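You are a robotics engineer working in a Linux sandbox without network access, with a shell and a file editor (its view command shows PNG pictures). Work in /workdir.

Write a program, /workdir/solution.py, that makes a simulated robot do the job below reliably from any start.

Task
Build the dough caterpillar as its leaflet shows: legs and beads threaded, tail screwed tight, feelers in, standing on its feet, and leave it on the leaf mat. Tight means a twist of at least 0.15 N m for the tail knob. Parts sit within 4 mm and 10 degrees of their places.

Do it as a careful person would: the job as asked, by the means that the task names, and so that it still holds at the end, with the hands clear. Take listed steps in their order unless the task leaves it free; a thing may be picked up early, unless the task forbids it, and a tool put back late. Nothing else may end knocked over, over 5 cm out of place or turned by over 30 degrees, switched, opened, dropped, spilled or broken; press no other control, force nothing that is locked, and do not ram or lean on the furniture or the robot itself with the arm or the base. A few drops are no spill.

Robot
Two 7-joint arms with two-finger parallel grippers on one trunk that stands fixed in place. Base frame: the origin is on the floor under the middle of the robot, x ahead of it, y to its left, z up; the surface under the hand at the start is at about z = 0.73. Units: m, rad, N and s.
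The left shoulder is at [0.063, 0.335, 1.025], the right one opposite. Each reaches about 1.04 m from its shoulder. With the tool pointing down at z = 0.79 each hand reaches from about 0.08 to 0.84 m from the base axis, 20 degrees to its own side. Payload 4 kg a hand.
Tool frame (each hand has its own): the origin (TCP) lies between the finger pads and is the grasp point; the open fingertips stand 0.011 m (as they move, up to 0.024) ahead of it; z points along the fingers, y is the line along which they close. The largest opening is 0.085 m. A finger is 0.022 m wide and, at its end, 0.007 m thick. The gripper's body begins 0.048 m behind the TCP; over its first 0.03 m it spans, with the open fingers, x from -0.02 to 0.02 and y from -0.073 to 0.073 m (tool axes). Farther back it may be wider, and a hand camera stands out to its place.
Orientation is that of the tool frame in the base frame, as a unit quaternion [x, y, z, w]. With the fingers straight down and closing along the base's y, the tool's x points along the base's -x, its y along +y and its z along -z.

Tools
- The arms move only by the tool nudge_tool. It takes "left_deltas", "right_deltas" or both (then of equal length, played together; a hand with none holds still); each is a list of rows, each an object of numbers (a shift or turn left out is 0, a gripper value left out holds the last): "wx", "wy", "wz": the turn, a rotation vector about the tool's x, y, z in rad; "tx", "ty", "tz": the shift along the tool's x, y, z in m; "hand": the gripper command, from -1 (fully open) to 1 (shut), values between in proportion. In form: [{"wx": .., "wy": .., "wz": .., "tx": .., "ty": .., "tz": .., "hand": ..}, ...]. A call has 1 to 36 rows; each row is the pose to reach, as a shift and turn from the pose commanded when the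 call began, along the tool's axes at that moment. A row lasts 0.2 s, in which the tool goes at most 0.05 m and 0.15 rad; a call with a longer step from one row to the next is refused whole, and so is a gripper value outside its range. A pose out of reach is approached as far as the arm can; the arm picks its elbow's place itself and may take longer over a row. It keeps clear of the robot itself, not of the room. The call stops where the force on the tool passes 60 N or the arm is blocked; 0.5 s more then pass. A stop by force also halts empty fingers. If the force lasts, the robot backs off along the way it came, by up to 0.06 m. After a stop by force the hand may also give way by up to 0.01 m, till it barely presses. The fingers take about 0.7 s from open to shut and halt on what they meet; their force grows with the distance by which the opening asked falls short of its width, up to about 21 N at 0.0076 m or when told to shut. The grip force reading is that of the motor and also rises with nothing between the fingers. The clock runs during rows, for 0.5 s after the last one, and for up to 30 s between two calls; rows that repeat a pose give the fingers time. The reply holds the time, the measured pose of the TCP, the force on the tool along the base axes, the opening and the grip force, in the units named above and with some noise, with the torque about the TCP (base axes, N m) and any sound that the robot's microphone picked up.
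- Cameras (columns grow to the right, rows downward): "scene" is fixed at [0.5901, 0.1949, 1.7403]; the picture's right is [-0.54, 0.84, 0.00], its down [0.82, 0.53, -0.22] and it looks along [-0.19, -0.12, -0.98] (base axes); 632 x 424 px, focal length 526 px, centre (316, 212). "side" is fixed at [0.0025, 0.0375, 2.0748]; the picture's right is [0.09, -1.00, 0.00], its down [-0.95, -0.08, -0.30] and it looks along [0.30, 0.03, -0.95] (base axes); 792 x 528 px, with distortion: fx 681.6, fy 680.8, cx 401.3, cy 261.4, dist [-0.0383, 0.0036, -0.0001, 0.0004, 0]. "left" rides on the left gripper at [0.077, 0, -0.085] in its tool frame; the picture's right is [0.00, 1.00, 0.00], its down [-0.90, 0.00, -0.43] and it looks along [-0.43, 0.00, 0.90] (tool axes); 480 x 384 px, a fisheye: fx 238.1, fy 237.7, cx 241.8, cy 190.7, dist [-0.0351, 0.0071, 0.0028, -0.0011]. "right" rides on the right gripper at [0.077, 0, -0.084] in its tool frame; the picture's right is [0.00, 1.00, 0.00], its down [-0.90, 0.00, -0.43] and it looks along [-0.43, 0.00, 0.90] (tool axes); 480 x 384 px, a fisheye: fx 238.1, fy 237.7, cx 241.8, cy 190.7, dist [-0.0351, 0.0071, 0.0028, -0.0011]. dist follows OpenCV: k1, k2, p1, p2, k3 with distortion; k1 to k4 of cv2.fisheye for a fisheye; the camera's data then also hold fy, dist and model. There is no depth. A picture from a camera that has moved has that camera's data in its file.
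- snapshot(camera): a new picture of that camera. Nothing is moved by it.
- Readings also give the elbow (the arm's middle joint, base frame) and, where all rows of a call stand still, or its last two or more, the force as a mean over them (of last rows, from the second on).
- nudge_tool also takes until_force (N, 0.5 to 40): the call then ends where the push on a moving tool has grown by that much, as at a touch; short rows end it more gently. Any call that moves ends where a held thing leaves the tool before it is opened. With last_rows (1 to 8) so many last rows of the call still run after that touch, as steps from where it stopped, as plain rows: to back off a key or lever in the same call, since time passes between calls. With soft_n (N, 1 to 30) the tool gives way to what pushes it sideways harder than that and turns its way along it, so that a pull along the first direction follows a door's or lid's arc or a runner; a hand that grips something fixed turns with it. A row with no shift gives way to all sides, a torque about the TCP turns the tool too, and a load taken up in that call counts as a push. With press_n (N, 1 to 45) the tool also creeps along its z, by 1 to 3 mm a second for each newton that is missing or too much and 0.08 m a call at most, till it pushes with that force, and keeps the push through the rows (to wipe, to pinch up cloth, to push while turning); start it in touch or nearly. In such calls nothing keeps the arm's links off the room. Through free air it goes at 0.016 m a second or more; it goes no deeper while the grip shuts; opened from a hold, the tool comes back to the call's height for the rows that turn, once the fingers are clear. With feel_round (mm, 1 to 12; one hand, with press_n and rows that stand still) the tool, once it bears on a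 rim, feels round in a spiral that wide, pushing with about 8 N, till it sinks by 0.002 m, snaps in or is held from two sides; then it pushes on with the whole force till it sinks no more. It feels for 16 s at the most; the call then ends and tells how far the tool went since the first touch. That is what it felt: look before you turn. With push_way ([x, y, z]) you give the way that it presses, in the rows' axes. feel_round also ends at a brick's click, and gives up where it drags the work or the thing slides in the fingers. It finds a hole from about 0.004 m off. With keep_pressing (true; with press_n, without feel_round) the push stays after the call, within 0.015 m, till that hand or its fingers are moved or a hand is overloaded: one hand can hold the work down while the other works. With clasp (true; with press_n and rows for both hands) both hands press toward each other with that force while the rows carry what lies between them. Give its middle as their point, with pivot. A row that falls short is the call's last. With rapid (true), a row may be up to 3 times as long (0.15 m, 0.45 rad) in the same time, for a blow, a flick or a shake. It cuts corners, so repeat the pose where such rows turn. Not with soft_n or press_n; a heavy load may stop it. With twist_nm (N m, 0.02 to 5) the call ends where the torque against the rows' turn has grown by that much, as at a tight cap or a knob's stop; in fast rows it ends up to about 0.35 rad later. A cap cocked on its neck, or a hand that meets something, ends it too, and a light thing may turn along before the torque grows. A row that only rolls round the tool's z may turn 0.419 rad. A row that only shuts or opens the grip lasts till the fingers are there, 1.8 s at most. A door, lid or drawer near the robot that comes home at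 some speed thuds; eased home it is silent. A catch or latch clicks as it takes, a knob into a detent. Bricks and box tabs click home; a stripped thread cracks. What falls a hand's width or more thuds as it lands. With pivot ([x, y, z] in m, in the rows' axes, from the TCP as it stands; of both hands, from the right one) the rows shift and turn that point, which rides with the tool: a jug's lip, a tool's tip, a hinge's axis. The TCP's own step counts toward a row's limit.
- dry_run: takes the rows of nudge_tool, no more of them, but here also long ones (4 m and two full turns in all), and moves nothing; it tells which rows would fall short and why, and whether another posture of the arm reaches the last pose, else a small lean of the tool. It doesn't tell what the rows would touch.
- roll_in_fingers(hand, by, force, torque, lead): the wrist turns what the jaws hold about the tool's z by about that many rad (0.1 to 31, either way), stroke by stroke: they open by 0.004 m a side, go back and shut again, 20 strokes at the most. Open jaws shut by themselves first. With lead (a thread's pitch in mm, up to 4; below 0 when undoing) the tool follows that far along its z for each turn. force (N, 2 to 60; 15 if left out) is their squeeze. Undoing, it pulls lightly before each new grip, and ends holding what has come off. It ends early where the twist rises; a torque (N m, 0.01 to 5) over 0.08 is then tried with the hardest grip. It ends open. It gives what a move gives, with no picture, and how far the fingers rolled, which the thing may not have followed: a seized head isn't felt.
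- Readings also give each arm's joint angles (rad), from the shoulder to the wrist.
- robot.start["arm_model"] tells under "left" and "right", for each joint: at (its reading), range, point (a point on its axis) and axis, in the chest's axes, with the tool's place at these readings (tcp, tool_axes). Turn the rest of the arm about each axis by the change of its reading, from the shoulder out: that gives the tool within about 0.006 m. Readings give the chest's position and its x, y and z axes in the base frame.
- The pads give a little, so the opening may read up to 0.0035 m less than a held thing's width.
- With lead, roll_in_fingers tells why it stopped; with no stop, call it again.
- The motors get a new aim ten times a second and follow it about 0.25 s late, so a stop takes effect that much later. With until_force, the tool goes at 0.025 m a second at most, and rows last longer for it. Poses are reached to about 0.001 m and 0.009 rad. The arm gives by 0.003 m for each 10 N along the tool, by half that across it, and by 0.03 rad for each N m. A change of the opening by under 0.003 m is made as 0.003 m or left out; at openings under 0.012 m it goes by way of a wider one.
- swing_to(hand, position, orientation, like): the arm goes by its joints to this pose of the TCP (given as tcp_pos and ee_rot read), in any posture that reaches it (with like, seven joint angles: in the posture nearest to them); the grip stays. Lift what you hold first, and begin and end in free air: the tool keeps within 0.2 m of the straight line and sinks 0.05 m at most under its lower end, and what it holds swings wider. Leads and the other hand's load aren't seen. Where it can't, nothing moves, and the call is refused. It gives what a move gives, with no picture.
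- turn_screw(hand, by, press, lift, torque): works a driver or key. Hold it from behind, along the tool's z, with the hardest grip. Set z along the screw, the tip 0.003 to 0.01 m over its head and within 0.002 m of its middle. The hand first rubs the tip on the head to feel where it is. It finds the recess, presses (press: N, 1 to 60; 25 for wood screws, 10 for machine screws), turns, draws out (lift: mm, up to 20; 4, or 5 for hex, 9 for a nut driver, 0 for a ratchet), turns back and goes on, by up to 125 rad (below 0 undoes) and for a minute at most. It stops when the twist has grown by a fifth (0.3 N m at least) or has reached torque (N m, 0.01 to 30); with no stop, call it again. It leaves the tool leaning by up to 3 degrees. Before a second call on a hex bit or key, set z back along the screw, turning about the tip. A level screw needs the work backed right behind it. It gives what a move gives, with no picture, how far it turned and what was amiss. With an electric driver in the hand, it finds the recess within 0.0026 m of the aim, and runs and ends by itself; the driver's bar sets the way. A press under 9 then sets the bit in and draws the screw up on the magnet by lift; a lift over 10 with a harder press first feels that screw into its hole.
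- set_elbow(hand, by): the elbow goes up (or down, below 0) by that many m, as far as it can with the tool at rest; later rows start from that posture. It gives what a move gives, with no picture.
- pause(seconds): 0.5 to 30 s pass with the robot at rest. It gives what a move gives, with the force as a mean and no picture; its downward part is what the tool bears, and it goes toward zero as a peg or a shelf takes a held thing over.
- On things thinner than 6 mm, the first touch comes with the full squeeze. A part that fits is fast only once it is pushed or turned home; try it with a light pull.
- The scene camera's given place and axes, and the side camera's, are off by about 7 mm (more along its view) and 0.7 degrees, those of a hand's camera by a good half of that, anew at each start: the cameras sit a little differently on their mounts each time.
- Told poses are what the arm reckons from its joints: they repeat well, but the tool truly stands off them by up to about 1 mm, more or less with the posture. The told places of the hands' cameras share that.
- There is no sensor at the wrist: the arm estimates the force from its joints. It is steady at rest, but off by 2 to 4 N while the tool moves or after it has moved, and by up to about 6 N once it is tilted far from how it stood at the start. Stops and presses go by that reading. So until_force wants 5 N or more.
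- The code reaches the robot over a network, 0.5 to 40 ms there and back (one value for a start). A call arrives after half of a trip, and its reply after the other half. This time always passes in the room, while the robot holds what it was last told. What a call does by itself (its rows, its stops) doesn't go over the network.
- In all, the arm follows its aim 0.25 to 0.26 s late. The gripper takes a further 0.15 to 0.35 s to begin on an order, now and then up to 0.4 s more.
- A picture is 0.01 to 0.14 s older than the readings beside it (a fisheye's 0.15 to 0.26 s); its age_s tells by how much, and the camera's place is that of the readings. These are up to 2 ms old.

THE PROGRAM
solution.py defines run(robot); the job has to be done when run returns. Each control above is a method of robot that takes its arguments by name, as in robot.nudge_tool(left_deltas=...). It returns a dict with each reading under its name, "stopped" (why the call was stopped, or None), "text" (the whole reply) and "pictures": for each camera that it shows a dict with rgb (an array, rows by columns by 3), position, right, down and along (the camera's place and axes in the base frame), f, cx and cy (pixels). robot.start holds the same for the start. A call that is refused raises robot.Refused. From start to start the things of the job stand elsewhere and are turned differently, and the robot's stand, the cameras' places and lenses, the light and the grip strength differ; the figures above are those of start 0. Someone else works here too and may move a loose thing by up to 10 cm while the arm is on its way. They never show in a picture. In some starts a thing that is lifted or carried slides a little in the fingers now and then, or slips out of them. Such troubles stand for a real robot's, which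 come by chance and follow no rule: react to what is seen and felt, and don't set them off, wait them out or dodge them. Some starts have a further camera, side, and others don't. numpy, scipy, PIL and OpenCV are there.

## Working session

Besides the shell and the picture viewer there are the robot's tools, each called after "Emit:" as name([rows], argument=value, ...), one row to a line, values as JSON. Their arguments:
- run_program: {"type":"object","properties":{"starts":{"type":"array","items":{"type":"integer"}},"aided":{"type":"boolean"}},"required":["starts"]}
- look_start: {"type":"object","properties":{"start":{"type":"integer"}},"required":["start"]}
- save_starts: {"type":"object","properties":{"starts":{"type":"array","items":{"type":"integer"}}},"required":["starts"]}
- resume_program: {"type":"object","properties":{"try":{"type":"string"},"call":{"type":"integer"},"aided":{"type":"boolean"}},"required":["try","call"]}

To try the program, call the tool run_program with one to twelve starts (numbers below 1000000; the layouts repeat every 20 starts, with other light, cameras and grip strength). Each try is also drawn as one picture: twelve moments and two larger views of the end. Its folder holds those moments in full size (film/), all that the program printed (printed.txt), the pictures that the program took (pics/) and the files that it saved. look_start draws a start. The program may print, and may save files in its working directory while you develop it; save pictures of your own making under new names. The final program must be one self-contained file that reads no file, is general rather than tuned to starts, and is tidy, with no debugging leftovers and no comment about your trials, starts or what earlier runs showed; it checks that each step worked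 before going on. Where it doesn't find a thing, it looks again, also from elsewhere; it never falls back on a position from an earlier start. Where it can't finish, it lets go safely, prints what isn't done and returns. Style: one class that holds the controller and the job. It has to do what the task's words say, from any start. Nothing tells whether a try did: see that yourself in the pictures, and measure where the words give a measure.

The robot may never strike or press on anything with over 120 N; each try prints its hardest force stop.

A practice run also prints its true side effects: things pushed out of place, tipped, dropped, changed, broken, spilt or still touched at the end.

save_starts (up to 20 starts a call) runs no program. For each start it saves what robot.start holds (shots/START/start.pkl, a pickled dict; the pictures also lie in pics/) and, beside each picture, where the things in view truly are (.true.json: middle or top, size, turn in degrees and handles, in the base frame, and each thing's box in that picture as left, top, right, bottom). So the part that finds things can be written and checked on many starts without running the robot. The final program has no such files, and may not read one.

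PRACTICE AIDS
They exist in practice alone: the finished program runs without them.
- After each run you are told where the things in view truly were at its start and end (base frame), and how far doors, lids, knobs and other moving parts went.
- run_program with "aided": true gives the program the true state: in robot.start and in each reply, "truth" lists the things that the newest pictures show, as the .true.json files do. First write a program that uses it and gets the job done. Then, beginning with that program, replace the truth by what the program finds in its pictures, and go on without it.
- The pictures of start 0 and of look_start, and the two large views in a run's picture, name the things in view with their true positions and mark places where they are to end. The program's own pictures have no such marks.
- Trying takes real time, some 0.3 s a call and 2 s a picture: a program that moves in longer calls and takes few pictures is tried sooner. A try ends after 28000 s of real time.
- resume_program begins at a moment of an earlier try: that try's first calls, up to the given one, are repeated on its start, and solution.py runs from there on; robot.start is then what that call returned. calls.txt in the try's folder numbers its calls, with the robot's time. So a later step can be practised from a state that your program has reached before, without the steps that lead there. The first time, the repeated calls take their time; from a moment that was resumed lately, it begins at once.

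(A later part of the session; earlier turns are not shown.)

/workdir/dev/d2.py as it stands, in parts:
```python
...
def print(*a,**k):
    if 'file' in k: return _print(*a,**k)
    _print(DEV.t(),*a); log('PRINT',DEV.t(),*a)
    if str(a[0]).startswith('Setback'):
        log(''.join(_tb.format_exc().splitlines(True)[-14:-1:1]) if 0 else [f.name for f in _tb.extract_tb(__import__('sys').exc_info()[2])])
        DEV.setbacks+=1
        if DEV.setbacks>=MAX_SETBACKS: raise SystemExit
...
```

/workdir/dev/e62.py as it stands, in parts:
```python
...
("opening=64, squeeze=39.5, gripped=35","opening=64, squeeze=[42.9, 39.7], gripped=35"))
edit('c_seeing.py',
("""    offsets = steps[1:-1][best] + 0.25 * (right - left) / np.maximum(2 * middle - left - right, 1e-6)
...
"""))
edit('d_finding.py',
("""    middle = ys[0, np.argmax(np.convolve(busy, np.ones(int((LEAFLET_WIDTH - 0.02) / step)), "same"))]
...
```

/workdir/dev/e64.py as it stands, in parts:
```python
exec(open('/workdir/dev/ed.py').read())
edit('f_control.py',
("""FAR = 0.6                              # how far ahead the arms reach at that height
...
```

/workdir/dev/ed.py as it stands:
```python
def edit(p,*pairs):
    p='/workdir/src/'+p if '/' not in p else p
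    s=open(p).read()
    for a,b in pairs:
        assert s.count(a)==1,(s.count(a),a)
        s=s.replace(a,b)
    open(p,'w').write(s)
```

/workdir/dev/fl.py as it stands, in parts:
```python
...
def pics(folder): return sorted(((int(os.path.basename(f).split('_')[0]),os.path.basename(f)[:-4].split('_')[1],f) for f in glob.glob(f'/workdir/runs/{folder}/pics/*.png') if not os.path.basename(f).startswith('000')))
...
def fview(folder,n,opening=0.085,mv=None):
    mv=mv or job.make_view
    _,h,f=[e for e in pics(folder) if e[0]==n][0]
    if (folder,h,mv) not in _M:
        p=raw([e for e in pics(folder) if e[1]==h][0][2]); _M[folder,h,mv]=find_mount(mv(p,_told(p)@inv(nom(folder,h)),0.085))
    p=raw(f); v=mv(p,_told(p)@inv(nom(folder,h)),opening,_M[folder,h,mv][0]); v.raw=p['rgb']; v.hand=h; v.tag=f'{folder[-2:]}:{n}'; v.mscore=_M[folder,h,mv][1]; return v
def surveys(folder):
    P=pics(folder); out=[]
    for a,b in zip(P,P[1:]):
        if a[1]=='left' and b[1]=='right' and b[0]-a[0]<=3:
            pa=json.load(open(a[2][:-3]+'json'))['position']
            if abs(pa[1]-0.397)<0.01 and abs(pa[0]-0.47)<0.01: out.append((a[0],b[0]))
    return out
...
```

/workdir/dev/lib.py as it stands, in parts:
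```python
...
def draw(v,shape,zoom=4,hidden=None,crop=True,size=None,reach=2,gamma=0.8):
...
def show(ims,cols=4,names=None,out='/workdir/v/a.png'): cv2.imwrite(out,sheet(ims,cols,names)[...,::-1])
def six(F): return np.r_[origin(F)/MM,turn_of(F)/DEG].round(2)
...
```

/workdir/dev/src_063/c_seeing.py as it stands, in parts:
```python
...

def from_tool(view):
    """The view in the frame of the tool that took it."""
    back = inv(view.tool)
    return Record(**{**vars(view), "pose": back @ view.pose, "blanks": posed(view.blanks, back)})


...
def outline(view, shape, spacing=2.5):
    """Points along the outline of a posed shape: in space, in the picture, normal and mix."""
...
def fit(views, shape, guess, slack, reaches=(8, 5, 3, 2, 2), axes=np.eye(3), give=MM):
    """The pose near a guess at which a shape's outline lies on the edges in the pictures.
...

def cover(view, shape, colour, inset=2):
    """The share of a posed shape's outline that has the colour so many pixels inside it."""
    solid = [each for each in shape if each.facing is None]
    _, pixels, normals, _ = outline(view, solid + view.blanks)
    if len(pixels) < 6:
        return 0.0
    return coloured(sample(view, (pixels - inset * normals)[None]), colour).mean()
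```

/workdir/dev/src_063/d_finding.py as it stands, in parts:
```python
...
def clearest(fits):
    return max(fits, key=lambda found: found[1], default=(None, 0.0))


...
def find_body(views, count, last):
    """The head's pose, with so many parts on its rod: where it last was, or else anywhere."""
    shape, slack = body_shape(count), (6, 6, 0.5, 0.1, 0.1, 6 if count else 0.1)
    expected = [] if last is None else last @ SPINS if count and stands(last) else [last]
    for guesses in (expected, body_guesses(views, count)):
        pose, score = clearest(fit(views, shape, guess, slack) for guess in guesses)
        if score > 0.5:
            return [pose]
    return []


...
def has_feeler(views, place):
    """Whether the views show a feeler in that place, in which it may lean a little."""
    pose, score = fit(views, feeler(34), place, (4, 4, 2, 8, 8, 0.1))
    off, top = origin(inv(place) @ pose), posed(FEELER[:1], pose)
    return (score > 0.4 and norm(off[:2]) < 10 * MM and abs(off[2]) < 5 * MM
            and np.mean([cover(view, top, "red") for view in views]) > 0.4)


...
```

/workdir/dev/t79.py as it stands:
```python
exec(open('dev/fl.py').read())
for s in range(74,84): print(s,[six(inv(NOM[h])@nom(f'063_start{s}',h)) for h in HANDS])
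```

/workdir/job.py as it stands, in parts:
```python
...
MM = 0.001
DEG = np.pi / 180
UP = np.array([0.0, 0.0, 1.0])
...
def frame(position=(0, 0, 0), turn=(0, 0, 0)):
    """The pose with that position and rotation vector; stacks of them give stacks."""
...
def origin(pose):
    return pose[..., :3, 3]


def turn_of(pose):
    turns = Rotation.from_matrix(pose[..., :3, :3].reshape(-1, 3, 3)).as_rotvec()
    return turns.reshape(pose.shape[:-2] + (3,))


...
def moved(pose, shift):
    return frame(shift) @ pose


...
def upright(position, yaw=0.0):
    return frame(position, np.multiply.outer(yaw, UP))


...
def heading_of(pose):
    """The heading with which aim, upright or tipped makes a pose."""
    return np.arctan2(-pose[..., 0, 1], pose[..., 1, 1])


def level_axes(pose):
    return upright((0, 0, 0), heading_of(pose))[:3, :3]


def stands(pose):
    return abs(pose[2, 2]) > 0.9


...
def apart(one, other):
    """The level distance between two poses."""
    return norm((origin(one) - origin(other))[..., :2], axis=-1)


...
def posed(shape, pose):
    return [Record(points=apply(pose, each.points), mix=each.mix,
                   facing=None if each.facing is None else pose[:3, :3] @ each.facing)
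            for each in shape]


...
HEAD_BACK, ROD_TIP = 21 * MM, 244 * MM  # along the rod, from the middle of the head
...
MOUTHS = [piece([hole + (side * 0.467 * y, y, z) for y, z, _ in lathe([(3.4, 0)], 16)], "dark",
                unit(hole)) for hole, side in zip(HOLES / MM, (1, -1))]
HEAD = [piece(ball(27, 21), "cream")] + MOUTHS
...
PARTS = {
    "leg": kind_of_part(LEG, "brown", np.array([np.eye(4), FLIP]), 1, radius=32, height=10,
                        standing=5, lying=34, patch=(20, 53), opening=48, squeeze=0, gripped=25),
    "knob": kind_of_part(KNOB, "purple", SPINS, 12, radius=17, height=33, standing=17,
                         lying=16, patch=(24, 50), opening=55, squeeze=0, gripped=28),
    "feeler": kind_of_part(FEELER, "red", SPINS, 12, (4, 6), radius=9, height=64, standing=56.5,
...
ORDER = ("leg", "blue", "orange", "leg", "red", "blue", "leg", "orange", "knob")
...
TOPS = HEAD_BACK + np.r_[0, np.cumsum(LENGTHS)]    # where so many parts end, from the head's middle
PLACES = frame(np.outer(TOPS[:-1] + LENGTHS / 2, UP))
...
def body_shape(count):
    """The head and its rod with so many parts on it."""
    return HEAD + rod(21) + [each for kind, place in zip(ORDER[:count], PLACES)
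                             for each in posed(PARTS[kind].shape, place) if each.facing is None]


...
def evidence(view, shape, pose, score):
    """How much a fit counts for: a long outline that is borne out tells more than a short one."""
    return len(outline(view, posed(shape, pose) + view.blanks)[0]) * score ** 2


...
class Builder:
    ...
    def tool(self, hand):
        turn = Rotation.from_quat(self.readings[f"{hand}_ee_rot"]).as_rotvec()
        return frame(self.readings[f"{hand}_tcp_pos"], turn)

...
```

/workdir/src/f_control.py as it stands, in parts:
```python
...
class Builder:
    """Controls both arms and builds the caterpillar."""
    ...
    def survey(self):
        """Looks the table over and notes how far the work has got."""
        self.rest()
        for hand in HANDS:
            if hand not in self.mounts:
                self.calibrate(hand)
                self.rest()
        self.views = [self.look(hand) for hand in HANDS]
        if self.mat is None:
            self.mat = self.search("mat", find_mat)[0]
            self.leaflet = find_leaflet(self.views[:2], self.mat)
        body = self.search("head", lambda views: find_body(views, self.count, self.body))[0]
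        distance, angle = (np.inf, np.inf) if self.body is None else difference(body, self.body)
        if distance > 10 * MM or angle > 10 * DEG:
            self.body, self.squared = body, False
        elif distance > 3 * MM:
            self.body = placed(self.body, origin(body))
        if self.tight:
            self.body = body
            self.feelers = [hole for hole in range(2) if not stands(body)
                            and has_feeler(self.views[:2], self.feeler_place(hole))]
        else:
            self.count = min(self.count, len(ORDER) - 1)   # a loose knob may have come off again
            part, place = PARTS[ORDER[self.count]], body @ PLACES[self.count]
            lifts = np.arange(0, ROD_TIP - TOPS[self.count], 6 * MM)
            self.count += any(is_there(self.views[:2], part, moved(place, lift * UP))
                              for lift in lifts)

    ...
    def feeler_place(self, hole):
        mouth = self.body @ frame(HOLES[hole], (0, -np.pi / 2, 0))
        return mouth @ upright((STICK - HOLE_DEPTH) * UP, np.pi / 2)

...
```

```bash
cd /workdir && cat dev/ed.py && cat dev/d2.py | head -80 && cat > dev/e65.py <<'EOF'
exec(open('/workdir/dev/ed.py').read())
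edit('c_seeing.py',
('''def from_tool(view):
    """The view in the frame of the tool that took it."""
    back = inv(view.tool)
    return Record(**{**vars(view), "pose": back @ view.pose, "blanks": posed(view.blanks, back)})
''','''def displaced(view, by):
    return Record(**{**vars(view), "pose": by @ view.pose, "blanks": posed(view.blanks, by)})


def from_tool(view):
    """The view in the frame of the tool that took it."""
    return displaced(view, inv(view.tool))
'''),
('''def cover(view, shape, colour, inset=2):''','''def fit_singly(views, shape, guess, slack):
    """As fit, for views from afar, which disagree by a few mm: the mean of what each shows."""
    poses, scores = map(np.array, zip(*(fit([view], shape, guess, slack) for view in views)))
    lengths = [len(outline(view, posed(shape, guess) + view.blanks)[0]) + 1 for view in views]
    weights, steps = lengths * scores ** 2 + 1e-9, inv(guess) @ poses
    mean = guess @ frame(*(np.average(each, 0, weights) for each in (origin(steps), turn_of(steps))))
    return mean, np.average(scores * (apart(poses, mean) < 8 * MM), 0, lengths)


def aligned(view, shape, pose):
    """The view, shifted by the little that it takes to show a shape just at that pose."""
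    seen, score = fit([view], shape, pose, (3, 3, 0.1, 0.1, 0.1, 0.1))
    return displaced(view, frame(origin(pose) - origin(seen))) if score > 0.5 else view


def cover(view, shape, colour, inset=2):'''))
edit('d_finding.py',
('''clearest(fit(views, shape, guess, slack) for guess in guesses)
        if score > 0.5:''','''clearest(fit_singly(views, shape, guess, slack) for guess in guesses)
        if score > 0.5:'''))
edit('f_control.py',
('''        distance, angle = (np.inf, np.inf) if self.body is None''','''        self.views = [aligned(view, body_shape(self.count), body) for view in self.views]
        distance, angle = (np.inf, np.inf) if self.body is None'''))
EOF
python3 dev/e65.py && cat > dev/t80.py <<'EOF'
exec(open('dev/fl.py').read())
def there(views,part,pose):
    pose,score=fit(views,part.shape,pose,(1,1,2,1,1,2),(3,2))
    return round(float(score),2),round(float(np.mean([cover(v,posed(part.shape,pose),part.colour) for v in views])),2)
for folder in sys.argv[1:]:
    count,last=0,None
    for S in surveys(folder)[1:]:
        vs=[fview(folder,m) for m in S]; t=time.process_time()
        b=find_body(vs,count,last); t=time.process_time()-t
        if not b: print(folder,S,count,'NONE',flush=True); continue
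        b=b[0]; shape=body_shape(count); slack=(6,6,.5,.1,.1,6 if count else .1)
        new=fit_singly(vs,shape,b,slack)[1]; old=fit(vs,shape,b,slack)[1]
        al=[aligned(v,shape,b) for v in vs]; last=b; txt=''
        if stands(b):
            c=min(count,8); part,place=PARTS[ORDER[c]],b@PLACES[c]
            lifts=np.arange(0,ROD_TIP-TOPS[c],6*MM)
            r=[max((there(w,part,moved(place,l*UP)) for l in lifts),key=min) for w in (vs,al)]
            count=c+(min(r[1])>0.4); txt=f'there raw {r[0]} aligned {r[1]}'
        else:
            B=Builder.__new__(Builder); B.body=b
            txt='feelers raw %s aligned %s'%tuple([int(has_feeler(w,B.feeler_place(h))) for h in (0,1)] for w in (vs,al))
        print(folder[-2:],S[0],f'old {old:.2f} new {new:.2f} {t:.1f}s',six(b)[:2].round(0),f'{heading_of(b)/DEG:.0f}',txt,'->',count,flush=True)
EOF
(python3 dev/t80.py 063_start76 > v/o1.txt 2>&1 &  python3 dev/t80.py 063_start81 063_start82 > v/o2.txt 2>&1; wait); cat v/o1.txt v/o2.txt
```

```text
def edit(p,*pairs):
    p='/workdir/src/'+p if '/' not in p else p
    s=open(p).read()
    for a,b in pairs:
        assert s.count(a)==1,(s.count(a),a)
        s=s.replace(a,b)
    open(p,'w').write(s)
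import pickle as _pk, time as _time, inspect as _insp, traceback as _tb
_LOG=open('log.txt','w')
np.set_printoptions(precision=2,suppress=True,linewidth=220)
def _six(F): return np.r_[origin(F)/MM,turn_of(F)/DEG].round(1)
def log(*a): print(*a,file=_LOG,flush=True)
def _callers(n=3):
    names=[f.function for f in _insp.stack(0)[2:9] if not f.function.startswith('<') and f.function not in('look','call','play','move','wrapped')]
    return '<'.join(names[:n])
_fit=fit
def fit(views,shape,guess,slack,*a,**k):
    pose,score=_fit(views,shape,guess,slack,*a,**k)
    c=_insp.currentframe().f_back.f_code.co_name
    if c in('pick_up','find_top','face_work','find_holes'):
        log(f'      fit {c} score {score:.2f} shift {(origin(pose)-origin(guess))/MM} turn {turn_of(pose@inv(guess))/DEG} -> {origin(pose)/MM}')
    if c=='look_at_load' and slack[0]<0.5: DEV.steady=score
    return pose,score
_is=is_there
def is_there(views,part,pose):
    p,score=_fit(views,part.shape,pose,(1,1,2,1,1,2),(3,2)); cov=[cover(v,posed(part.shape,p),part.colour) for v in views]
    r=_is(views,part,pose)
    if r or score>0.3 or min(cov)>0.3: log(f'      is_there {part.colour} z {pose[2,3]:.3f} score {score:.2f} cover {np.array(cov)} dz {(p[2,3]-pose[2,3])/MM:.1f} {r}')
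    return r
_hf=has_feeler
def has_feeler(views,place):
    pose,score=_fit(views,feeler(34),place,(4,4,2,8,8,.1)); r=_hf(views,place)
    if score>0.25: log(f'      has_feeler score {score:.2f} off {origin(inv(place)@pose)/MM} cover {np.array([cover(v,posed(FEELER[:1],pose),"red") for v in views])} {r}')
    return r
_fp=find_parts
def find_parts(views,kind,*a):
    r=_fp(views,kind,*a); log(f'      find_parts {kind} {len(views)} views:',[(_six(p)[:2].tolist(),round(heading_of(p)/DEG),'up' if stands(p) else 'LYING') for p in r]); return r
class Dev(Builder):
    n=0; ncall=0; weak=0
    def t(self): return f"[{self.readings['t']:.0f}s c{self.ncall}]"
    def call(self,name,**k):
        self.ncall+=1
        super().call(name,**k); r=self.readings
        if r['stopped'] or name not in('nudge_tool','pause'):
            h=k.get('hand') or ('left' if 'left_deltas' in k else 'right')
            extra=[l for l in r['text'].split('\n') if l.startswith(('fingers','strokes','stopped','sound'))]
            log('     ',self.t(),name,_callers(2),h,r[h+'_tcp_pos'],'F',r[h+'_contact_force'],'w',r[h+'_gripper_width'],[e[:110] for e in extra])
        if name=='set_elbow': log('      elbows',r['left_elbow'],r['right_elbow'])
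        if r['left_elbow'][1]>0.392: log('      ELBOW',self.t(),_callers(2),r['left_elbow'])
        for l in r['text'].split('\n'):
            if 'sound' in l.lower() or 'heard' in l.lower(): log('      SOUND',self.t(),l)
    def play(self,hand,steps,**o):
        wanted=self.aims[hand]@frame(steps[-1][:3],steps[-1][3:])
        r=super().play(hand,steps,**o); e=inv(wanted)@self.tool(hand)
        if r=='done' and (norm(origin(e))>1.5*MM or norm(turn_of(e))>1*DEG): log('      off',self.t(),_callers(2),hand,_six(e),'q',self.joints(hand)[0])
        return r
    def grip(self,hand,opening):
        super().grip(hand,opening)
        if self.opening(hand)>opening+0.0005 and opening<0.08: log('      grip',self.t(),hand,_callers(1),round(opening,4),'->',self.opening(hand),self.readings[hand+'_finger_force'])
    def grip_force(self,hand):
        f=super().grip_force(hand); log('      force',self.t(),hand,round(f,2),self.opening(hand)); return f
    def state(self): return {k:v for k,v in vars(self).items() if k not in('robot','views','readings')}
    def look(self,hand):
        self.call("pause", seconds=0.5)
        r=self.robot.snapshot(camera=hand); p=r['pictures'][hand]; tag=_callers(2); self.ncall+=1
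        q=dict(p); q['rgb']=cv2.imencode('.png',p['rgb'])[1]
        _pk.dump((q,{k:v for k,v in self.readings.items() if k!='pictures'},r.get('truth'),self.state()),open(f'snap_{self.n:03d}_{hand}_{tag.replace("<","-")}.pkl','wb'))
        log(f'    look {self.n}',self.t(),hand,tag); self.n+=1; self.truth=r.get('truth')
        return make_view(p, self.tool(hand), self.opening(hand), self.mounts.get(hand))
    def look_at_load(self,load,*a):
        before=load.held; v=super().look_at_load(load,*a); self.last_load=load
        log('      held %.2f'%self.steady,_six(load.grip@load.held),'change',_six(inv(before)@load.held),'w',self.opening(load.hand),self.true_off(self.tool(load.hand)@load.held,load.part)); return v
    def true_off(self,pose,part):
        if not self.truth: return ''
        c=(pose@frame({'brown':(0.01,0,0)}.get(part.colour,(0,0,-0.0215) if part is PARTS['feeler'] else (0,0,0))))[:3,3]
        t=min((t for t in self.truth if 'centre' in t),key=lambda t:norm(np.array(t['centre'])-c))
        return f"true-est {(np.array(t['centre'])-c)/MM} tilt {t.get('tilt')} yaw {t['yaw']} vs {heading_of(pose)/DEG:.0f}"
    def plan(self,errand,poses):
        p=super().plan(errand,poses); G=p.pose@p.grip
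        log(f"    plan {errand.kind} {p.hand} cost {p.cost:.1f} toll {p.toll:.1f} from {origin(p.pose)[:2]/MM} heading {heading_of(G)/DEG:.0f} lean {np.arccos(-G[2,2])/DEG:.0f} to {origin(p.end)/MM} heading {heading_of(p.end@p.grip)/DEG:.0f} {'high' if p.route[0][2,3]>1 else ''}"); return p
    def find_turn(self,hand):
        super().find_turn(hand); log('      turn',round(heading_of(self.body)/DEG,1),[(t['centre'],t['yaw']) for t in self.truth or [] if 'head' in t['name']])
    def survey(self):
        super().survey()
        log('SURVEY',self.t(),_time.strftime('%H:%M:%S'),'count',self.count,'body',origin(self.body)/MM,round(heading_of(self.body)/DEG,1),'squared',self.squared,'tight',self.tight,'feelers',self.feelers,'mat',_six(self.mat)[[0,1,5]],'leaflet',round((self.leaflet.low[1]+self.leaflet.high[1])/2,3),'next',[n for n,_ in self.steps_left()[:1]])
        if self.count>=7 and self.truth: log('        truth',[(t['name'][:5],[round(c*1000) for c in t['centre']],t['yaw'],t.get('tilt',0)) for t in self.truth if 'centre' in t and any(k in t['name'] for k in('head','leg','knob'))])
        self.surveys=getattr(self,'surveys',0)+1; key=(self.count,self.squared,self.tight,len(self.feelers),stands(self.body))
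76 20 old 0.53 new 0.85 0.1s [505.  14.] 0 there raw (0.04, 0.05) aligned (0.05, 0.04) -> 0
76 55 old 0.51 new 0.83 0.1s [494. 102.] 0 there raw (0.14, 0.02) aligned (0.1, 0.02) -> 0
76 89 old 0.52 new 0.85 0.0s [495. 101.] -0 there raw (0.11, 0.02) aligned (0.1, 0.02) -> 0
76 122 old 0.53 new 0.85 0.0s [495. 101.] -0 there raw (0.04, 0.02) aligned (0.1, 0.02) -> 0
76 138 old 0.53 new 0.85 0.0s [494. 101.] -0 there raw (0.08, 0.02) aligned (0.12, 0.02) -> 0
76 169 old 0.54 new 0.85 0.0s [495. 101.] -0 there raw (0.06, 0.02) aligned (0.1, 0.02) -> 0
76 185 old 0.53 new 0.84 0.0s [495. 101.] -0 there raw (0.11, 0.03) aligned (0.08, 0.02) -> 0
76 215 old 0.51 new 0.84 0.0s [495. 102.] -0 there raw (0.09, 0.03) aligned (0.06, 0.04) -> 0
76 244 old 0.52 new 0.86 0.0s [495. 102.] -0 there raw (0.14, 0.03) aligned (0.06, 0.02) -> 0
76 259 old 0.50 new 0.86 0.0s [495. 102.] -0 there raw (0.1, 0.03) aligned (0.1, 0.02) -> 0
76 288 old 0.53 new 0.86 0.0s [495. 102.] -0 there raw (0.09, 0.02) aligned (0.1, 0.02) -> 0
76 317 old 0.52 new 0.84 0.0s [495. 101.] -0 there raw (0.1, 0.03) aligned (0.1, 0.02) -> 0
76 346 old 0.48 new 0.84 0.0s [495. 101.] -0 there raw (0.09, 0.01) aligned (0.11, 0.03) -> 0
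76 361 old 0.49 new 0.84 0.0s [495. 102.] -0 there raw (0.07, 0.01) aligned (0.06, 0.02) -> 0
76 389 old 0.52 new 0.85 0.0s [495. 101.] -0 there raw (0.07, 0.03) aligned (0.06, 0.02) -> 0
76 418 old 0.55 new 0.85 0.0s [495. 100.] -0 there raw (0.08, 0.04) aligned (0.09, 0.04) -> 0
76 446 old 0.51 new 0.82 0.0s [495. 101.] -0 there raw (0.11, 0.05) aligned (0.06, 0.04) -> 0
76 487 old 0.50 new 0.85 0.0s [493. 100.] -0 there raw (0.06, 0.02) aligned (0.1, 0.02) -> 0
76 501 old 0.50 new 0.86 0.0s [493. 100.] -0 there raw (0.1, 0.02) aligned (0.09, 0.02) -> 0
76 545 old 0.48 new 0.78 0.0s [493.  99.] -0 there raw (0.51, 0.47) aligned (0.67, 0.41) -> 1
76 591 old 0.47 new 0.76 0.4s [493.  99.] 0 there raw (0.64, 0.88) aligned (0.83, 0.88) -> 2
76 635 old 0.40 new 0.67 0.4s [493.  99.] -0 there raw (0.67, 0.91) aligned (0.85, 0.91) -> 3
76 675 old 0.49 new 0.80 0.5s [493.  99.] 0 there raw (0.04, 0.02) aligned (0.05, 0.02) -> 3
76 718 old 0.45 new 0.73 0.5s [493.  99.] 0 there raw (0.48, 0.5) aligned (0.64, 0.48) -> 4
76 762 old 0.40 new 0.64 0.7s [493.  99.] 0 there raw (0.57, 0.88) aligned (0.72, 0.91) -> 5
76 795 old 0.49 new 0.75 0.8s [493. 100.] -1 there raw (0.06, 0.05) aligned (0.07, 0.07) -> 5
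76 811 old 0.47 new 0.75 0.8s [493. 100.] -0 there raw (0.05, 0.05) aligned (0.07, 0.07) -> 5
76 857 old 0.46 new 0.68 0.8s [493.  99.] -0 there raw (0.55, 0.87) aligned (0.79, 0.89) -> 6
76 898 old 0.47 new 0.70 0.9s [493. 100.] -1 there raw (0.51, 0.74) aligned (0.71, 0.7) -> 7
76 917 old 0.45 new 0.61 1.1s [491.  99.] -90 there raw (0.05, 0.0) aligned (0.03, 0.0) -> 7
76 950 old 0.45 new 0.61 1.2s [491. 100.] -90 there raw (0.05, 0.0) aligned (0.05, 0.0) -> 7
76 983 old 0.44 new 0.63 1.2s [491.  99.] -90 there raw (0.04, 0.0) aligned (0.04, 0.0) -> 7
76 993 old 0.45 new 0.62 1.2s [491.  99.] -90 there raw (0.04, 0.0) aligned (0.04, 0.0) -> 7
76 1049 old 0.38 new 0.52 1.2s [491. 100.] -86 there raw (0.6, 0.88) aligned (0.7, 0.91) -> 8
76 1082 old 0.46 new 0.64 1.3s [492.  99.] -83 there raw (0.08, 0.0) aligned (0.09, 0.0) -> 8
76 1114 old 0.47 new 0.64 1.2s [491. 100.] -83 there raw (0.08, 0.0) aligned (0.12, 0.0) -> 8
76 1147 old 0.45 new 0.63 1.2s [491. 100.] -83 there raw (0.06, 0.0) aligned (0.06, 0.0) -> 8
76 1180 old 0.49 new 0.64 1.2s [491. 100.] -83 there raw (0.07, 0.0) aligned (0.07, 0.0) -> 8
76 1213 old 0.48 new 0.65 1.2s [491. 100.] -83 there raw (0.06, 0.0) aligned (0.09, 0.0) -> 8
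81 20 old 0.73 new 0.87 0.1s [506.  80.] 0 there raw (0.1, 0.12) aligned (0.13, 0.16) -> 0
81 55 old 0.75 new 0.91 0.2s [490. 103.] 0 there raw (0.06, 0.02) aligned (0.08, 0.02) -> 0
81 73 old 0.71 new 0.91 0.0s [490. 103.] 0 there raw (0.08, 0.02) aligned (0.08, 0.03) -> 0
81 122 old 0.72 new 0.82 0.0s [490. 103.] 0 there raw (0.68, 0.52) aligned (0.72, 0.49) -> 1
81 145 old 0.75 new 0.86 0.4s [490. 103.] 0 there raw (0.05, 0.05) aligned (0.05, 0.05) -> 1
81 149 old 0.76 new 0.86 0.4s [490. 103.] 1 there raw (0.05, 0.05) aligned (0.03, 0.07) -> 1
81 178 old 0.76 new 0.86 0.4s [489. 103.] 1 there raw (0.06, 0.05) aligned (0.03, 0.05) -> 1
81 183 old 0.76 new 0.87 0.4s [490. 103.] 1 there raw (0.05, 0.05) aligned (0.03, 0.05) -> 1
81 219 old 0.76 new 0.88 0.4s [490. 103.] 0 there raw (0.06, 0.05) aligned (0.04, 0.05) -> 1
81 223 old 0.73 new 0.87 0.4s [489. 103.] 0 there raw (0.05, 0.05) aligned (0.03, 0.05) -> 1
81 269 old 0.71 new 0.81 0.4s [490. 103.] 1 there raw (0.74, 0.86) aligned (0.79, 0.86) -> 2
81 315 old 0.63 new 0.73 0.4s [490. 103.] 1 there raw (0.78, 0.92) aligned (0.8, 0.93) -> 3
81 343 old 0.69 new 0.82 0.5s [490. 103.] 1 there raw (0.07, 0.05) aligned (0.08, 0.05) -> 3
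81 388 old 0.67 new 0.78 0.5s [490. 103.] 1 there raw (0.61, 0.61) aligned (0.67, 0.57) -> 4
81 432 old 0.61 new 0.68 0.7s [490. 103.] 2 there raw (0.78, 0.91) aligned (0.8, 0.91) -> 5
81 477 old 0.62 new 0.69 0.7s [490. 103.] 2 there raw (0.78, 0.89) aligned (0.8, 0.9) -> 6
81 518 old 0.64 new 0.70 0.8s [490. 104.] 2 there raw (0.73, 0.76) aligned (0.74, 0.78) -> 7
81 538 old 0.67 new 0.70 1.0s [489. 104.] -87 there raw (0.05, 0.0) aligned (0.05, 0.0) -> 7
81 564 old 0.65 new 0.69 1.1s [489. 104.] -87 there raw (0.07, 0.0) aligned (0.06, 0.0) -> 7
81 568 old 0.65 new 0.69 1.1s [489. 104.] -87 there raw (0.07, 0.0) aligned (0.06, 0.0) -> 7
81 590 old 0.65 new 0.70 1.1s [489. 104.] -87 there raw (0.07, 0.0) aligned (0.05, 0.0) -> 7
81 594 old 0.65 new 0.69 1.1s [489. 104.] -87 there raw (0.04, 0.0) aligned (0.06, 0.0) -> 7
81 616 old 0.63 new 0.69 1.1s [488. 105.] -87 there raw (0.06, 0.0) aligned (0.07, 0.0) -> 7
81 620 old 0.64 new 0.68 1.2s [488. 104.] -87 there raw (0.05, 0.0) aligned (0.06, 0.0) -> 7
81 664 old 0.54 new 0.56 1.2s [488. 104.] -86 there raw (0.81, 0.91) aligned (0.82, 0.91) -> 8
81 698 old 0.68 new 0.69 1.2s [489. 103.] -87 there raw (0.07, 0.0) aligned (0.07, 0.0) -> 8
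81 702 old 0.67 new 0.69 1.2s [489. 104.] -87 there raw (0.08, 0.0) aligned (0.07, 0.0) -> 8
81 739 old 0.61 new 0.63 1.2s [489. 104.] -87 there raw (0.64, 0.85) aligned (0.65, 0.85) -> 9
81 811 old 0.66 new 0.72 1.3s [488. 104.] -90 there raw (0.84, 0.98) aligned (0.82, 0.96) -> 9
81 833 old 0.61 new 0.73 2.9s [536. 162.] -90 feelers raw [0, 0] aligned [0, 0] -> 9
81 879 old 0.62 new 0.71 0.1s [536. 162.] -90 feelers raw [0, 1] aligned [0, 1] -> 9
81 917 old 0.61 new 0.70 0.1s [537. 162.] -90 feelers raw [1, 1] aligned [1, 1] -> 9
82 19 old 0.74 new 0.83 0.1s [542.  80.] -0 there raw (0.1, 0.04) aligned (0.14, 0.05) -> 0
82 54 old 0.70 new 0.86 0.2s [492. 102.] -0 there raw (0.09, 0.04) aligned (0.13, 0.07) -> 0
82 72 old 0.70 new 0.88 0.0s [492. 103.] -0 there raw (0.14, 0.06) aligned (0.1, 0.06) -> 0
82 121 old 0.66 new 0.79 0.0s [492. 102.] -0 there raw (0.68, 0.52) aligned (0.73, 0.51) -> 1
82 169 old 0.64 new 0.81 0.4s [492. 104.] 0 there raw (0.79, 0.9) aligned (0.87, 0.9) -> 2
82 203 old 0.65 new 0.84 0.5s [492. 103.] 0 there raw (0.09, 0.1) aligned (0.09, 0.12) -> 2
82 207 old 0.67 new 0.84 0.5s [492. 103.] 1 there raw (0.08, 0.1) aligned (0.08, 0.1) -> 2
82 253 old 0.56 new 0.72 0.5s [492. 104.] 1 there raw (0.8, 0.94) aligned (0.86, 0.96) -> 3
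82 283 old 0.64 new 0.83 0.5s [492. 104.] 1 there raw (0.13, 0.07) aligned (0.11, 0.06) -> 3
82 308 old 0.64 new 0.83 0.5s [492. 104.] 1 there raw (0.1, 0.07) aligned (0.09, 0.07) -> 3
82 312 old 0.64 new 0.82 0.5s [492. 104.] 1 there raw (0.12, 0.06) aligned (0.11, 0.06) -> 3
82 356 old 0.60 new 0.78 0.5s [492. 104.] 1 there raw (0.67, 0.6) aligned (0.75, 0.62) -> 4
82 382 old 0.63 new 0.83 0.7s [492. 104.] 1 there raw (0.02, 0.0) aligned (0.03, 0.0) -> 4
82 387 old 0.63 new 0.83 0.7s [492. 104.] 1 there raw (0.01, 0.0) aligned (0.03, 0.0) -> 4
82 431 old 0.56 new 0.69 0.7s [492. 104.] 1 there raw (0.78, 0.91) aligned (0.84, 0.93) -> 5
82 453 old 0.63 new 0.80 0.8s [492. 104.] 1 there raw (0.18, 0.0) aligned (0.15, 0.0) -> 5
82 457 old 0.64 new 0.80 0.8s [492. 104.] 1 there raw (0.18, 0.0) aligned (0.16, 0.0) -> 5
82 481 old 0.64 new 0.80 0.8s [492. 104.] 1 there raw (0.18, 0.0) aligned (0.14, 0.0) -> 5
82 485 old 0.64 new 0.80 0.8s [492. 104.] 0 there raw (0.17, 0.0) aligned (0.14, 0.0) -> 5
82 509 old 0.62 new 0.79 0.8s [492. 104.] 1 there raw (0.18, 0.0) aligned (0.16, 0.0) -> 5
82 513 old 0.63 new 0.79 0.8s [492. 104.] 1 there raw (0.18, 0.0) aligned (0.16, 0.0) -> 5
82 558 old 0.57 new 0.72 0.8s [492. 104.] 1 there raw (0.73, 0.9) aligned (0.82, 0.9) -> 6
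82 585 old 0.67 new 0.81 0.9s [492. 104.] 1 there raw (0.23, 0.07) aligned (0.17, 0.07) -> 6
82 589 old 0.67 new 0.82 0.9s [492. 104.] 1 there raw (0.23, 0.09) aligned (0.16, 0.06) -> 6
82 631 old 0.59 new 0.75 0.9s [492. 104.] 0 there raw (0.71, 0.78) aligned (0.78, 0.77) -> 7
82 650 old 0.62 new 0.72 1.1s [491. 104.] -88 there raw (0.06, 0.0) aligned (0.07, 0.0) -> 7
82 672 old 0.61 new 0.71 1.1s [491. 104.] -88 there raw (0.05, 0.0) aligned (0.05, 0.0) -> 7
82 676 old 0.61 new 0.71 1.1s [491. 104.] -89 there raw (0.05, 0.0) aligned (0.06, 0.0) -> 7
82 720 old 0.51 new 0.57 1.1s [491. 104.] -88 there raw (0.78, 0.92) aligned (0.85, 0.92) -> 8
82 757 old 0.57 new 0.64 1.2s [490. 104.] -88 there raw (0.54, 0.54) aligned (0.58, 0.77) -> 9
82 829 old 0.56 new 0.70 1.3s [491. 104.] -92 there raw (0.69, 0.87) aligned (0.82, 0.87) -> 9
82 851 old 0.61 new 0.75 2.9s [542. 163.] -91 feelers raw [0, 0] aligned [0, 0] -> 9
82 889 old 0.61 new 0.73 0.1s [543. 163.] -91 feelers raw [0, 1] aligned [0, 1] -> 9
82 927 old 0.64 new 0.72 0.1s [543. 163.] -91 feelers raw [1, 1] aligned [1, 1] -> 9
```

```bash
cd /workdir && cat > dev/t81.py <<'EOF'
exec(open('dev/fl.py').read())
ims=[];names=[]
folder='063_start76'; P=[e[0] for e in pics(folder)]; count,last=0,None
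for S in surveys(folder)[1:]:
    count=0 if S[0]<545 else 5 if S[0] in(762,795,811) else 7 if S[0] in (898,917,950,983,993) else 3 if S[0] in (635,675) else None
    if count is None: continue
    vs=[fview(folder,m) for m in S]; b=find_body(vs,count,last)[0]; last=b
    i=P.index(S[1])
    for n in P[i+1:i+3]:
        v=fview(folder,n)
        lean=np.arccos(-v.tool[2,2])/DEG
        if abs(lean-50)>3 or apart(v.tool,b)>0.12: continue
        g,s=fit([v],body_shape(count),b,(1,3,.5,.1,.1,3 if count else .1),axes=level_axes(v.tool))
        txt=''
        if not count:
            fits=[fit([v],MOUTHS,q,(0.1,0.1,0.7,0.1,0.1,4),(4,2,2)) for q in upright(origin(g),np.arange(-40,41,5)*DEG)]
            bb,ms=max(fits,key=lambda f:evidence(v,MOUTHS,*f)); txt=f'mouths {ms:.2f} {heading_of(bb)/DEG:.0f} dz {(bb[2,3]-g[2,3])/MM:.1f}'
        print(n,v.hand,count,f'heading {heading_of(v.tool)/DEG:.0f} face {s:.2f}',six(g)[:3]-six(b)[:3],txt,flush=True)
        if n in (28,63,96,129,493,641,768,923,956): ims.append(draw(v,posed(body_shape(count),g if count else bb),size=420)); names.append(v.tag)
show(ims,5,names)
EOF
python3 dev/t81.py; grep -h "is_there" runs/05[789]_*/log.txt | grep False | awk '{print $2,$6,$8,$9,$10}' | sort -k2 -n -r | head -12; echo; grep -h "is_there" runs/05[789]_*/log.txt | grep True | grep brown | awk '{print $2,$6,$8,$9,$10}' | sort -k3 | head -12; grep -h "fit face_work" runs/05[789]_*/log.txt | awk '{print $4}' | sort -n | head -20 | tr '\n' ' '
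```

```text
28 left 0 heading 15 face 0.47 [ 0.27 -0.94 -0.02] mouths 0.73 13 dz -1.1
40 right 0 heading 140 face 0.59 [-0.62 -1.58 -0.25] mouths 0.00 -40 dz 0.0
63 left 0 heading 15 face 0.56 [-1.62 -1.42 -0.96] mouths 0.41 -2 dz 0.0
74 right 0 heading 140 face 0.54 [-0.69 -1.02 -0.07] mouths 0.00 -40 dz 0.0
96 left 0 heading 15 face 0.51 [-0.86 -0.94 -0.51] mouths 0.16 -25 dz 0.1
108 right 0 heading 140 face 0.55 [-0.39 -0.5  -0.02] mouths 0.00 -40 dz 0.0
129 left 0 heading 15 face 0.46 [-0.12 -0.27 -0.08] mouths 0.05 29 dz -0.1
145 left 0 heading 15 face 0.49 [-0.17 -0.52 -0.13] mouths 0.12 -20 dz -0.0
155 right 0 heading 140 face 0.60 [-0.32 -0.78 -0.11] mouths 0.00 -40 dz 0.0
175 left 0 heading 15 face 0.45 [-0.03 -0.09 -0.05] mouths 0.11 24 dz 0.0
191 left 0 heading 15 face 0.48 [-0.01 -0.38 -0.06] mouths 0.09 36 dz -0.1
202 right 0 heading 140 face 0.60 [-0.13 -1.19 -0.35] mouths 0.00 -40 dz 0.0
221 left 0 heading 15 face 0.50 [-0.51 -1.2  -0.38] mouths 0.60 47 dz -0.8
231 right 0 heading 140 face 0.39 [-0.85 -0.96 -0.01] mouths 0.00 -40 dz 0.0
251 left 0 heading 15 face 0.47 [-0.29 -0.73 -0.21] mouths 0.64 -15 dz -0.7
266 left 0 heading 15 face 0.48 [-0.52 -0.55 -0.27] mouths 0.67 -16 dz -0.7
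276 right 0 heading 140 face 0.58 [-0.22 -0.94 -0.23] mouths 0.00 -40 dz 0.0
295 left 0 heading 15 face 0.47 [-0.11  0.41 -0.03] mouths 0.11 16 dz -0.1
305 right 0 heading 140 face 0.63 [-0.12 -1.11 -0.34] mouths 0.00 -40 dz 0.0
324 left 0 heading 15 face 0.47 [ 0.02 -0.41 -0.07] mouths 0.11 27 dz -0.0
333 right 0 heading 140 face 0.56 [-0.65 -1.05 -0.1 ] mouths 0.00 -40 dz 0.0
352 left 0 heading 15 face 0.49 [-0.81 -0.62 -0.43] mouths 0.07 35 dz 0.1
367 left 0 heading 15 face 0.47 [-0.52 -1.12 -0.32] mouths 0.08 -35 dz 0.0
377 right 0 heading 140 face 0.55 [-0.3  -0.78 -0.16] mouths 0.00 -40 dz 0.0
396 left 0 heading 15 face 0.45 [-0.9  -0.36 -0.46] mouths 0.31 38 dz -0.2
405 right 0 heading 140 face 0.63 [-0.33 -1.18 -0.29] mouths 0.00 -40 dz 0.0
424 left 0 heading 15 face 0.47 [ 0.13 -0.5  -0.05] mouths 0.63 24 dz -1.1
433 right 0 heading 140 face 0.60 [-0.34 -1.6  -0.37] mouths 0.00 -40 dz 0.0
493 left 0 heading 15 face 0.51 [-1.01 -0.62 -0.64] mouths 0.93 -1 dz -0.7
brown 0.31 [0. 0.] dz
brown 0.31 [0. 0.] dz
brown 0.31 [0. 0.] dz
brown 0.31 [0. 0.] dz
brown 0.30 [0. 0.] dz

brown 0.69 [0.37 0.67] dz
brown 0.57 [0.38 0.69] dz
brown 0.61 [0.4 0.68] dz
brown 0.59 [0.41 0.63] dz
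brown 0.62 [0.45 0.63] dz
brown 0.60 [0.45 0.7 ]
brown 0.66 [0.47 0.59] dz
brown 0.54 [0.47 0.62] dz
brown 0.61 [0.47 0.66] dz
brown 0.71 [0.47 0.69] dz
brown 0.72 [0.49 0.46] dz
brown 0.58 [0.49 0.66] dz
0.47 0.52 0.54 0.57 0.59 0.61 0.62 0.62 0.63 0.63 0.64 0.65 0.65 0.66 0.67 0.67 0.67 0.68 0.68 0.68 
```

View /workdir/v/a.png

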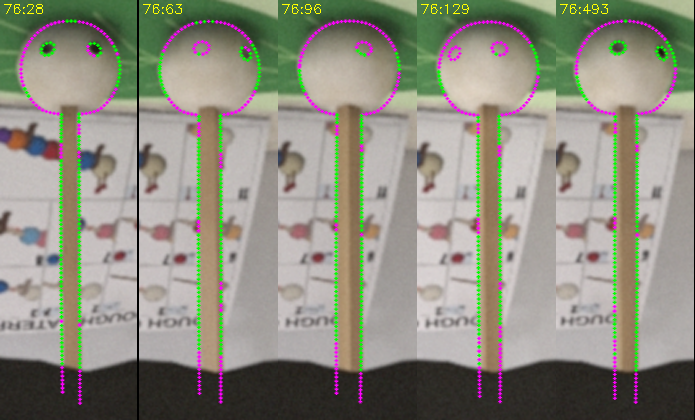

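```bash
cd /workdir && cat > dev/t82.py <<'EOF'
exec(open('dev/fl.py').read())
ims=[];names=[]
for s in range(74,84):
  folder=f'063_start{s}'; P=[e[0] for e in pics(folder)]; last=None
  for S in surveys(folder)[1:]:
    if S[0]>(500 if s==76 else 100): break
    vs=[fview(folder,m) for m in S]; b=find_body(vs,0,last)[0]; last=b
    n=P[P.index(S[1])+1]; v=fview(folder,n)
    lean=np.arccos(-v.tool[2,2])/DEG
    if abs(lean-50)>3 or apart(v.tool,b)>0.12: continue
    g,sc=fit([v],body_shape(0),b,(1,3,.5,.1,.1,.1),axes=level_axes(v.tool)); txt=''
    for sl,re in (((0.1,0.1,0.7,0.1,0.1,4),(4,2,2)),((0.3,0.3,1.5,0.1,0.1,4),(5,3,2,2)),((0.5,0.5,2,0.1,0.1,4),(5,3,2,2))):
        fits=[fit([v],MOUTHS,q,sl,re) for q in upright(origin(g),np.arange(-40,41,5)*DEG)]
        bb,ms=max(fits,key=lambda f:evidence(v,MOUTHS,*f)); txt+=f' | {ms:.2f} {heading_of(bb)/DEG:4.0f} dz {(bb[2,3]-g[2,3])/MM:4.1f}'
        if sl[2]==1.5: keep=bb,ms
    # wrong places
    neg=[fit([v],body_shape(0),moved(b,level_axes(v.tool)@np.array(d)*MM),(1,3,.5,.1,.1,.1),axes=level_axes(v.tool))[1] for d in((8,0,0),(-8,0,0),(20,0,0),(-20,0,0),(0,14,0))]
    neg2=[fit_singly(vs,body_shape(0),moved(b,np.array(d)*MM),(6,6,.5,.1,.1,.1)) for d in((15,0,0),(0,20,0),(0,-20,0),(0,40,0))]
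    print(s,n,f'face {sc:.2f}',txt,'neg',np.round(neg,2),[(round(float(q),2),int(apart(p,b)/MM)) for p,q in neg2],flush=True)
    if s==76: ims.append(draw(v,posed(HEAD,keep[0]),size=190)); names.append(f'{n} {keep[1]:.2f}')
show(ims,6,names)
EOF
python3 dev/t82.py
```

```text
74 26 face 0.55  | 0.94   24 dz  0.3 | 0.94   24 dz  0.4 | 0.95   25 dz  0.4 neg [0.49 0.59 0.49 0.5  0.06] [(0.86, 0), (0.83, 1), (0.84, 1), (0.29, 35)]
74 60 face 0.65  | 0.98    1 dz  0.1 | 0.98    1 dz  0.1 | 0.98    1 dz  0.1 neg [0.51 0.69 0.48 0.51 0.09] [(0.88, 0), (0.87, 0), (0.87, 1), (0.56, 37)]
75 26 face 0.58  | 0.91  -16 dz  0.3 | 0.91  -16 dz  0.5 | 0.92  -16 dz  0.5 neg [0.48 0.5  0.45 0.48 0.05] [(0.88, 0), (0.87, 1), (0.88, 1), (0.3, 35)]
75 59 face 0.68  | 0.96   -1 dz  0.5 | 0.97   -1 dz  0.6 | 0.97    0 dz  0.7 neg [0.52 0.59 0.48 0.48 0.11] [(0.89, 0), (0.89, 1), (0.88, 0), (0.59, 39)]
76 28 face 0.47  | 0.73   13 dz -1.1 | 0.90   12 dz -1.6 | 0.90   12 dz -1.6 neg [0.46 0.52 0.46 0.36 0.09] [(0.85, 1), (0.83, 0), (0.82, 2), (0.53, 36)]
76 63 face 0.56  | 0.41   -2 dz  0.0 | 0.43   -1 dz  0.0 | 0.42   -1 dz  0.0 neg [0.44 0.56 0.43 0.45 0.03] [(0.44, 3), (0.82, 1), (0.81, 1), (0.52, 39)]
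76 96 face 0.51  | 0.16  -25 dz  0.1 | 0.17  -25 dz  0.4 | 0.19  -29 dz  1.1 neg [0.46 0.53 0.45 0.48 0.03] [(0.45, 2), (0.85, 0), (0.84, 1), (0.53, 38)]
76 129 face 0.46  | 0.05   29 dz -0.1 | 0.10  -21 dz -0.2 | 0.08   29 dz -0.5 neg [0.44 0.55 0.44 0.47 0.03] [(0.45, 2), (0.84, 1), (0.84, 1), (0.55, 38)]
76 145 face 0.49  | 0.12  -20 dz -0.0 | 0.12   34 dz -0.6 | 0.12   34 dz -0.8 neg [0.45 0.56 0.45 0.47 0.02] [(0.44, 2), (0.85, 1), (0.84, 1), (0.55, 39)]
76 175 face 0.45  | 0.11   24 dz  0.0 | 0.13   24 dz  0.1 | 0.11   24 dz  0.3 neg [0.46 0.59 0.43 0.4  0.02] [(0.44, 3), (0.83, 1), (0.83, 1), (0.52, 39)]
76 191 face 0.48  | 0.09   36 dz -0.1 | 0.09   36 dz -0.3 | 0.09   24 dz -0.3 neg [0.45 0.59 0.46 0.45 0.02] [(0.43, 3), (0.83, 1), (0.83, 1), (0.54, 39)]
76 221 face 0.50  | 0.60   47 dz -0.8 | 0.91   47 dz -1.5 | 0.92   47 dz -1.5 neg [0.44 0.52 0.43 0.46 0.02] [(0.46, 2), (0.83, 1), (0.83, 1), (0.5, 39)]
76 251 face 0.47  | 0.64  -15 dz -0.7 | 0.92  -15 dz -1.4 | 0.93  -16 dz -1.5 neg [0.45 0.53 0.46 0.48 0.02] [(0.45, 3), (0.85, 0), (0.85, 0), (0.52, 40)]
76 266 face 0.48  | 0.67  -16 dz -0.7 | 0.92  -15 dz -1.4 | 0.93  -15 dz -1.5 neg [0.44 0.53 0.45 0.47 0.02] [(0.45, 3), (0.85, 0), (0.85, 1), (0.52, 39)]
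76 295 face 0.47  | 0.11   16 dz -0.1 | 0.09   20 dz -0.0 | 0.10   15 dz -0.2 neg [0.47 0.56 0.47 0.46 0.02] [(0.46, 2), (0.86, 0), (0.85, 0), (0.55, 39)]
76 324 face 0.47  | 0.11   27 dz -0.0 | 0.12   27 dz -0.0 | 0.12   27 dz -0.1 neg [0.46 0.57 0.46 0.47 0.03] [(0.44, 2), (0.83, 1), (0.82, 1), (0.51, 39)]
76 352 face 0.49  | 0.07   35 dz  0.1 | 0.08   35 dz  0.2 | 0.13   29 dz -1.8 neg [0.44 0.5  0.43 0.46 0.03] [(0.44, 3), (0.83, 1), (0.83, 1), (0.52, 39)]
76 367 face 0.47  | 0.08  -35 dz  0.0 | 0.11   26 dz -0.9 | 0.15   26 dz -1.5 neg [0.45 0.5  0.44 0.47 0.02] [(0.43, 3), (0.83, 1), (0.82, 1), (0.52, 39)]
76 396 face 0.45  | 0.31   38 dz -0.2 | 0.41   37 dz -0.8 | 0.42   37 dz -1.2 neg [0.44 0.55 0.43 0.46 0.02] [(0.45, 2), (0.84, 1), (0.84, 1), (0.55, 39)]
76 424 face 0.47  | 0.63   24 dz -1.1 | 0.95   24 dz -1.9 | 0.95   23 dz -1.9 neg [0.47 0.6  0.45 0.44 0.03] [(0.45, 2), (0.84, 1), (0.83, 1), (0.53, 38)]
76 493 face 0.51  | 0.93   -1 dz -0.7 | 0.95   -1 dz -0.9 | 0.97   -2 dz -0.9 neg [0.45 0.59 0.45 0.47 0.02] [(0.44, 2), (0.83, 1), (0.84, 1), (0.55, 38)]
77 28 face 0.49  | 0.94   17 dz  0.3 | 0.96   17 dz  0.4 | 0.96   18 dz  0.4 neg [0.49 0.57 0.48 0.44 0.08] [(0.82, 0), (0.81, 0), (0.8, 1), (0.29, 37)]
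77 63 face 0.68  | 0.98    1 dz  0.1 | 0.98    1 dz  0.1 | 0.97    1 dz  0.1 neg [0.51 0.64 0.49 0.52 0.05] [(0.9, 0), (0.9, 0), (0.89, 0), (0.56, 38)]
78 26 face 0.55  | 0.93    6 dz  0.6 | 0.96    7 dz  0.8 | 0.96    7 dz  0.8 neg [0.52 0.6  0.52 0.54 0.05] [(0.88, 0), (0.84, 3), (0.86, 1), (0.31, 33)]
78 61 face 0.66  | 0.96    0 dz  0.2 | 0.97    0 dz  0.3 | 0.97    0 dz  0.3 neg [0.54 0.64 0.52 0.53 0.09] [(0.87, 0), (0.85, 1), (0.86, 1), (0.58, 38)]
79 26 face 0.52  | 0.88   11 dz  1.0 | 0.96   11 dz  1.3 | 0.97   12 dz  1.3 neg [0.47 0.53 0.48 0.43 0.08] [(0.88, 0), (0.87, 1), (0.87, 1), (0.0, 32)]
79 63 face 0.71  | 0.97    0 dz  0.3 | 0.97    0 dz  0.4 | 0.97    0 dz  0.3 neg [0.57 0.61 0.53 0.52 0.06] [(0.86, 0), (0.85, 0), (0.84, 1), (0.54, 38)]
80 26 face 0.53  | 0.85   -6 dz -0.2 | 0.88   -5 dz -0.2 | 0.88   -5 dz -0.2 neg [0.47 0.59 0.47 0.5  0.07] [(0.89, 0), (0.89, 0), (0.88, 1), (0.3, 37)]
80 60 face 0.69  | 0.99    0 dz  0.1 | 0.99    1 dz  0.1 | 0.99    1 dz  0.1 neg [0.53 0.67 0.51 0.53 0.05] [(0.89, 0), (0.88, 1), (0.88, 1), (0.58, 39)]
81 28 face 0.60  | 0.91   23 dz  0.8 | 0.93   23 dz  0.9 | 0.93   24 dz  1.0 neg [0.53 0.6  0.52 0.51 0.08] [(0.87, 0), (0.86, 0), (0.85, 0), (0.5, 37)]
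81 63 face 0.69  | 0.96    1 dz  0.3 | 0.97    1 dz  0.3 | 0.97    2 dz  0.3 neg [0.54 0.6  0.5  0.51 0.06] [(0.91, 0), (0.89, 1), (0.89, 0), (0.6, 38)]
82 27 face 0.57  | 0.88   -8 dz  0.0 | 0.89   -8 dz  0.1 | 0.90   -7 dz  0.1 neg [0.46 0.56 0.43 0.47 0.04] [(0.83, 0), (0.81, 2), (0.81, 1), (0.3, 34)]
82 62 face 0.62  | 0.91    0 dz -0.0 | 0.91    0 dz -0.0 | 0.91    0 dz -0.0 neg [0.47 0.64 0.46 0.47 0.03] [(0.87, 0), (0.85, 1), (0.85, 1), (0.57, 38)]
83 27 face 0.63  | 0.94   33 dz  0.7 | 0.97   33 dz  0.8 | 0.97   33 dz  0.8 neg [0.5  0.57 0.48 0.48 0.06] [(0.89, 0), (0.86, 1), (0.87, 1), (0.52, 39)]
83 62 face 0.66  | 0.96    0 dz  0.4 | 0.97    0 dz  0.4 | 0.97    1 dz  0.5 neg [0.49 0.6  0.47 0.47 0.05] [(0.89, 0), (0.88, 0), (0.86, 1), (0.59, 39)]
```

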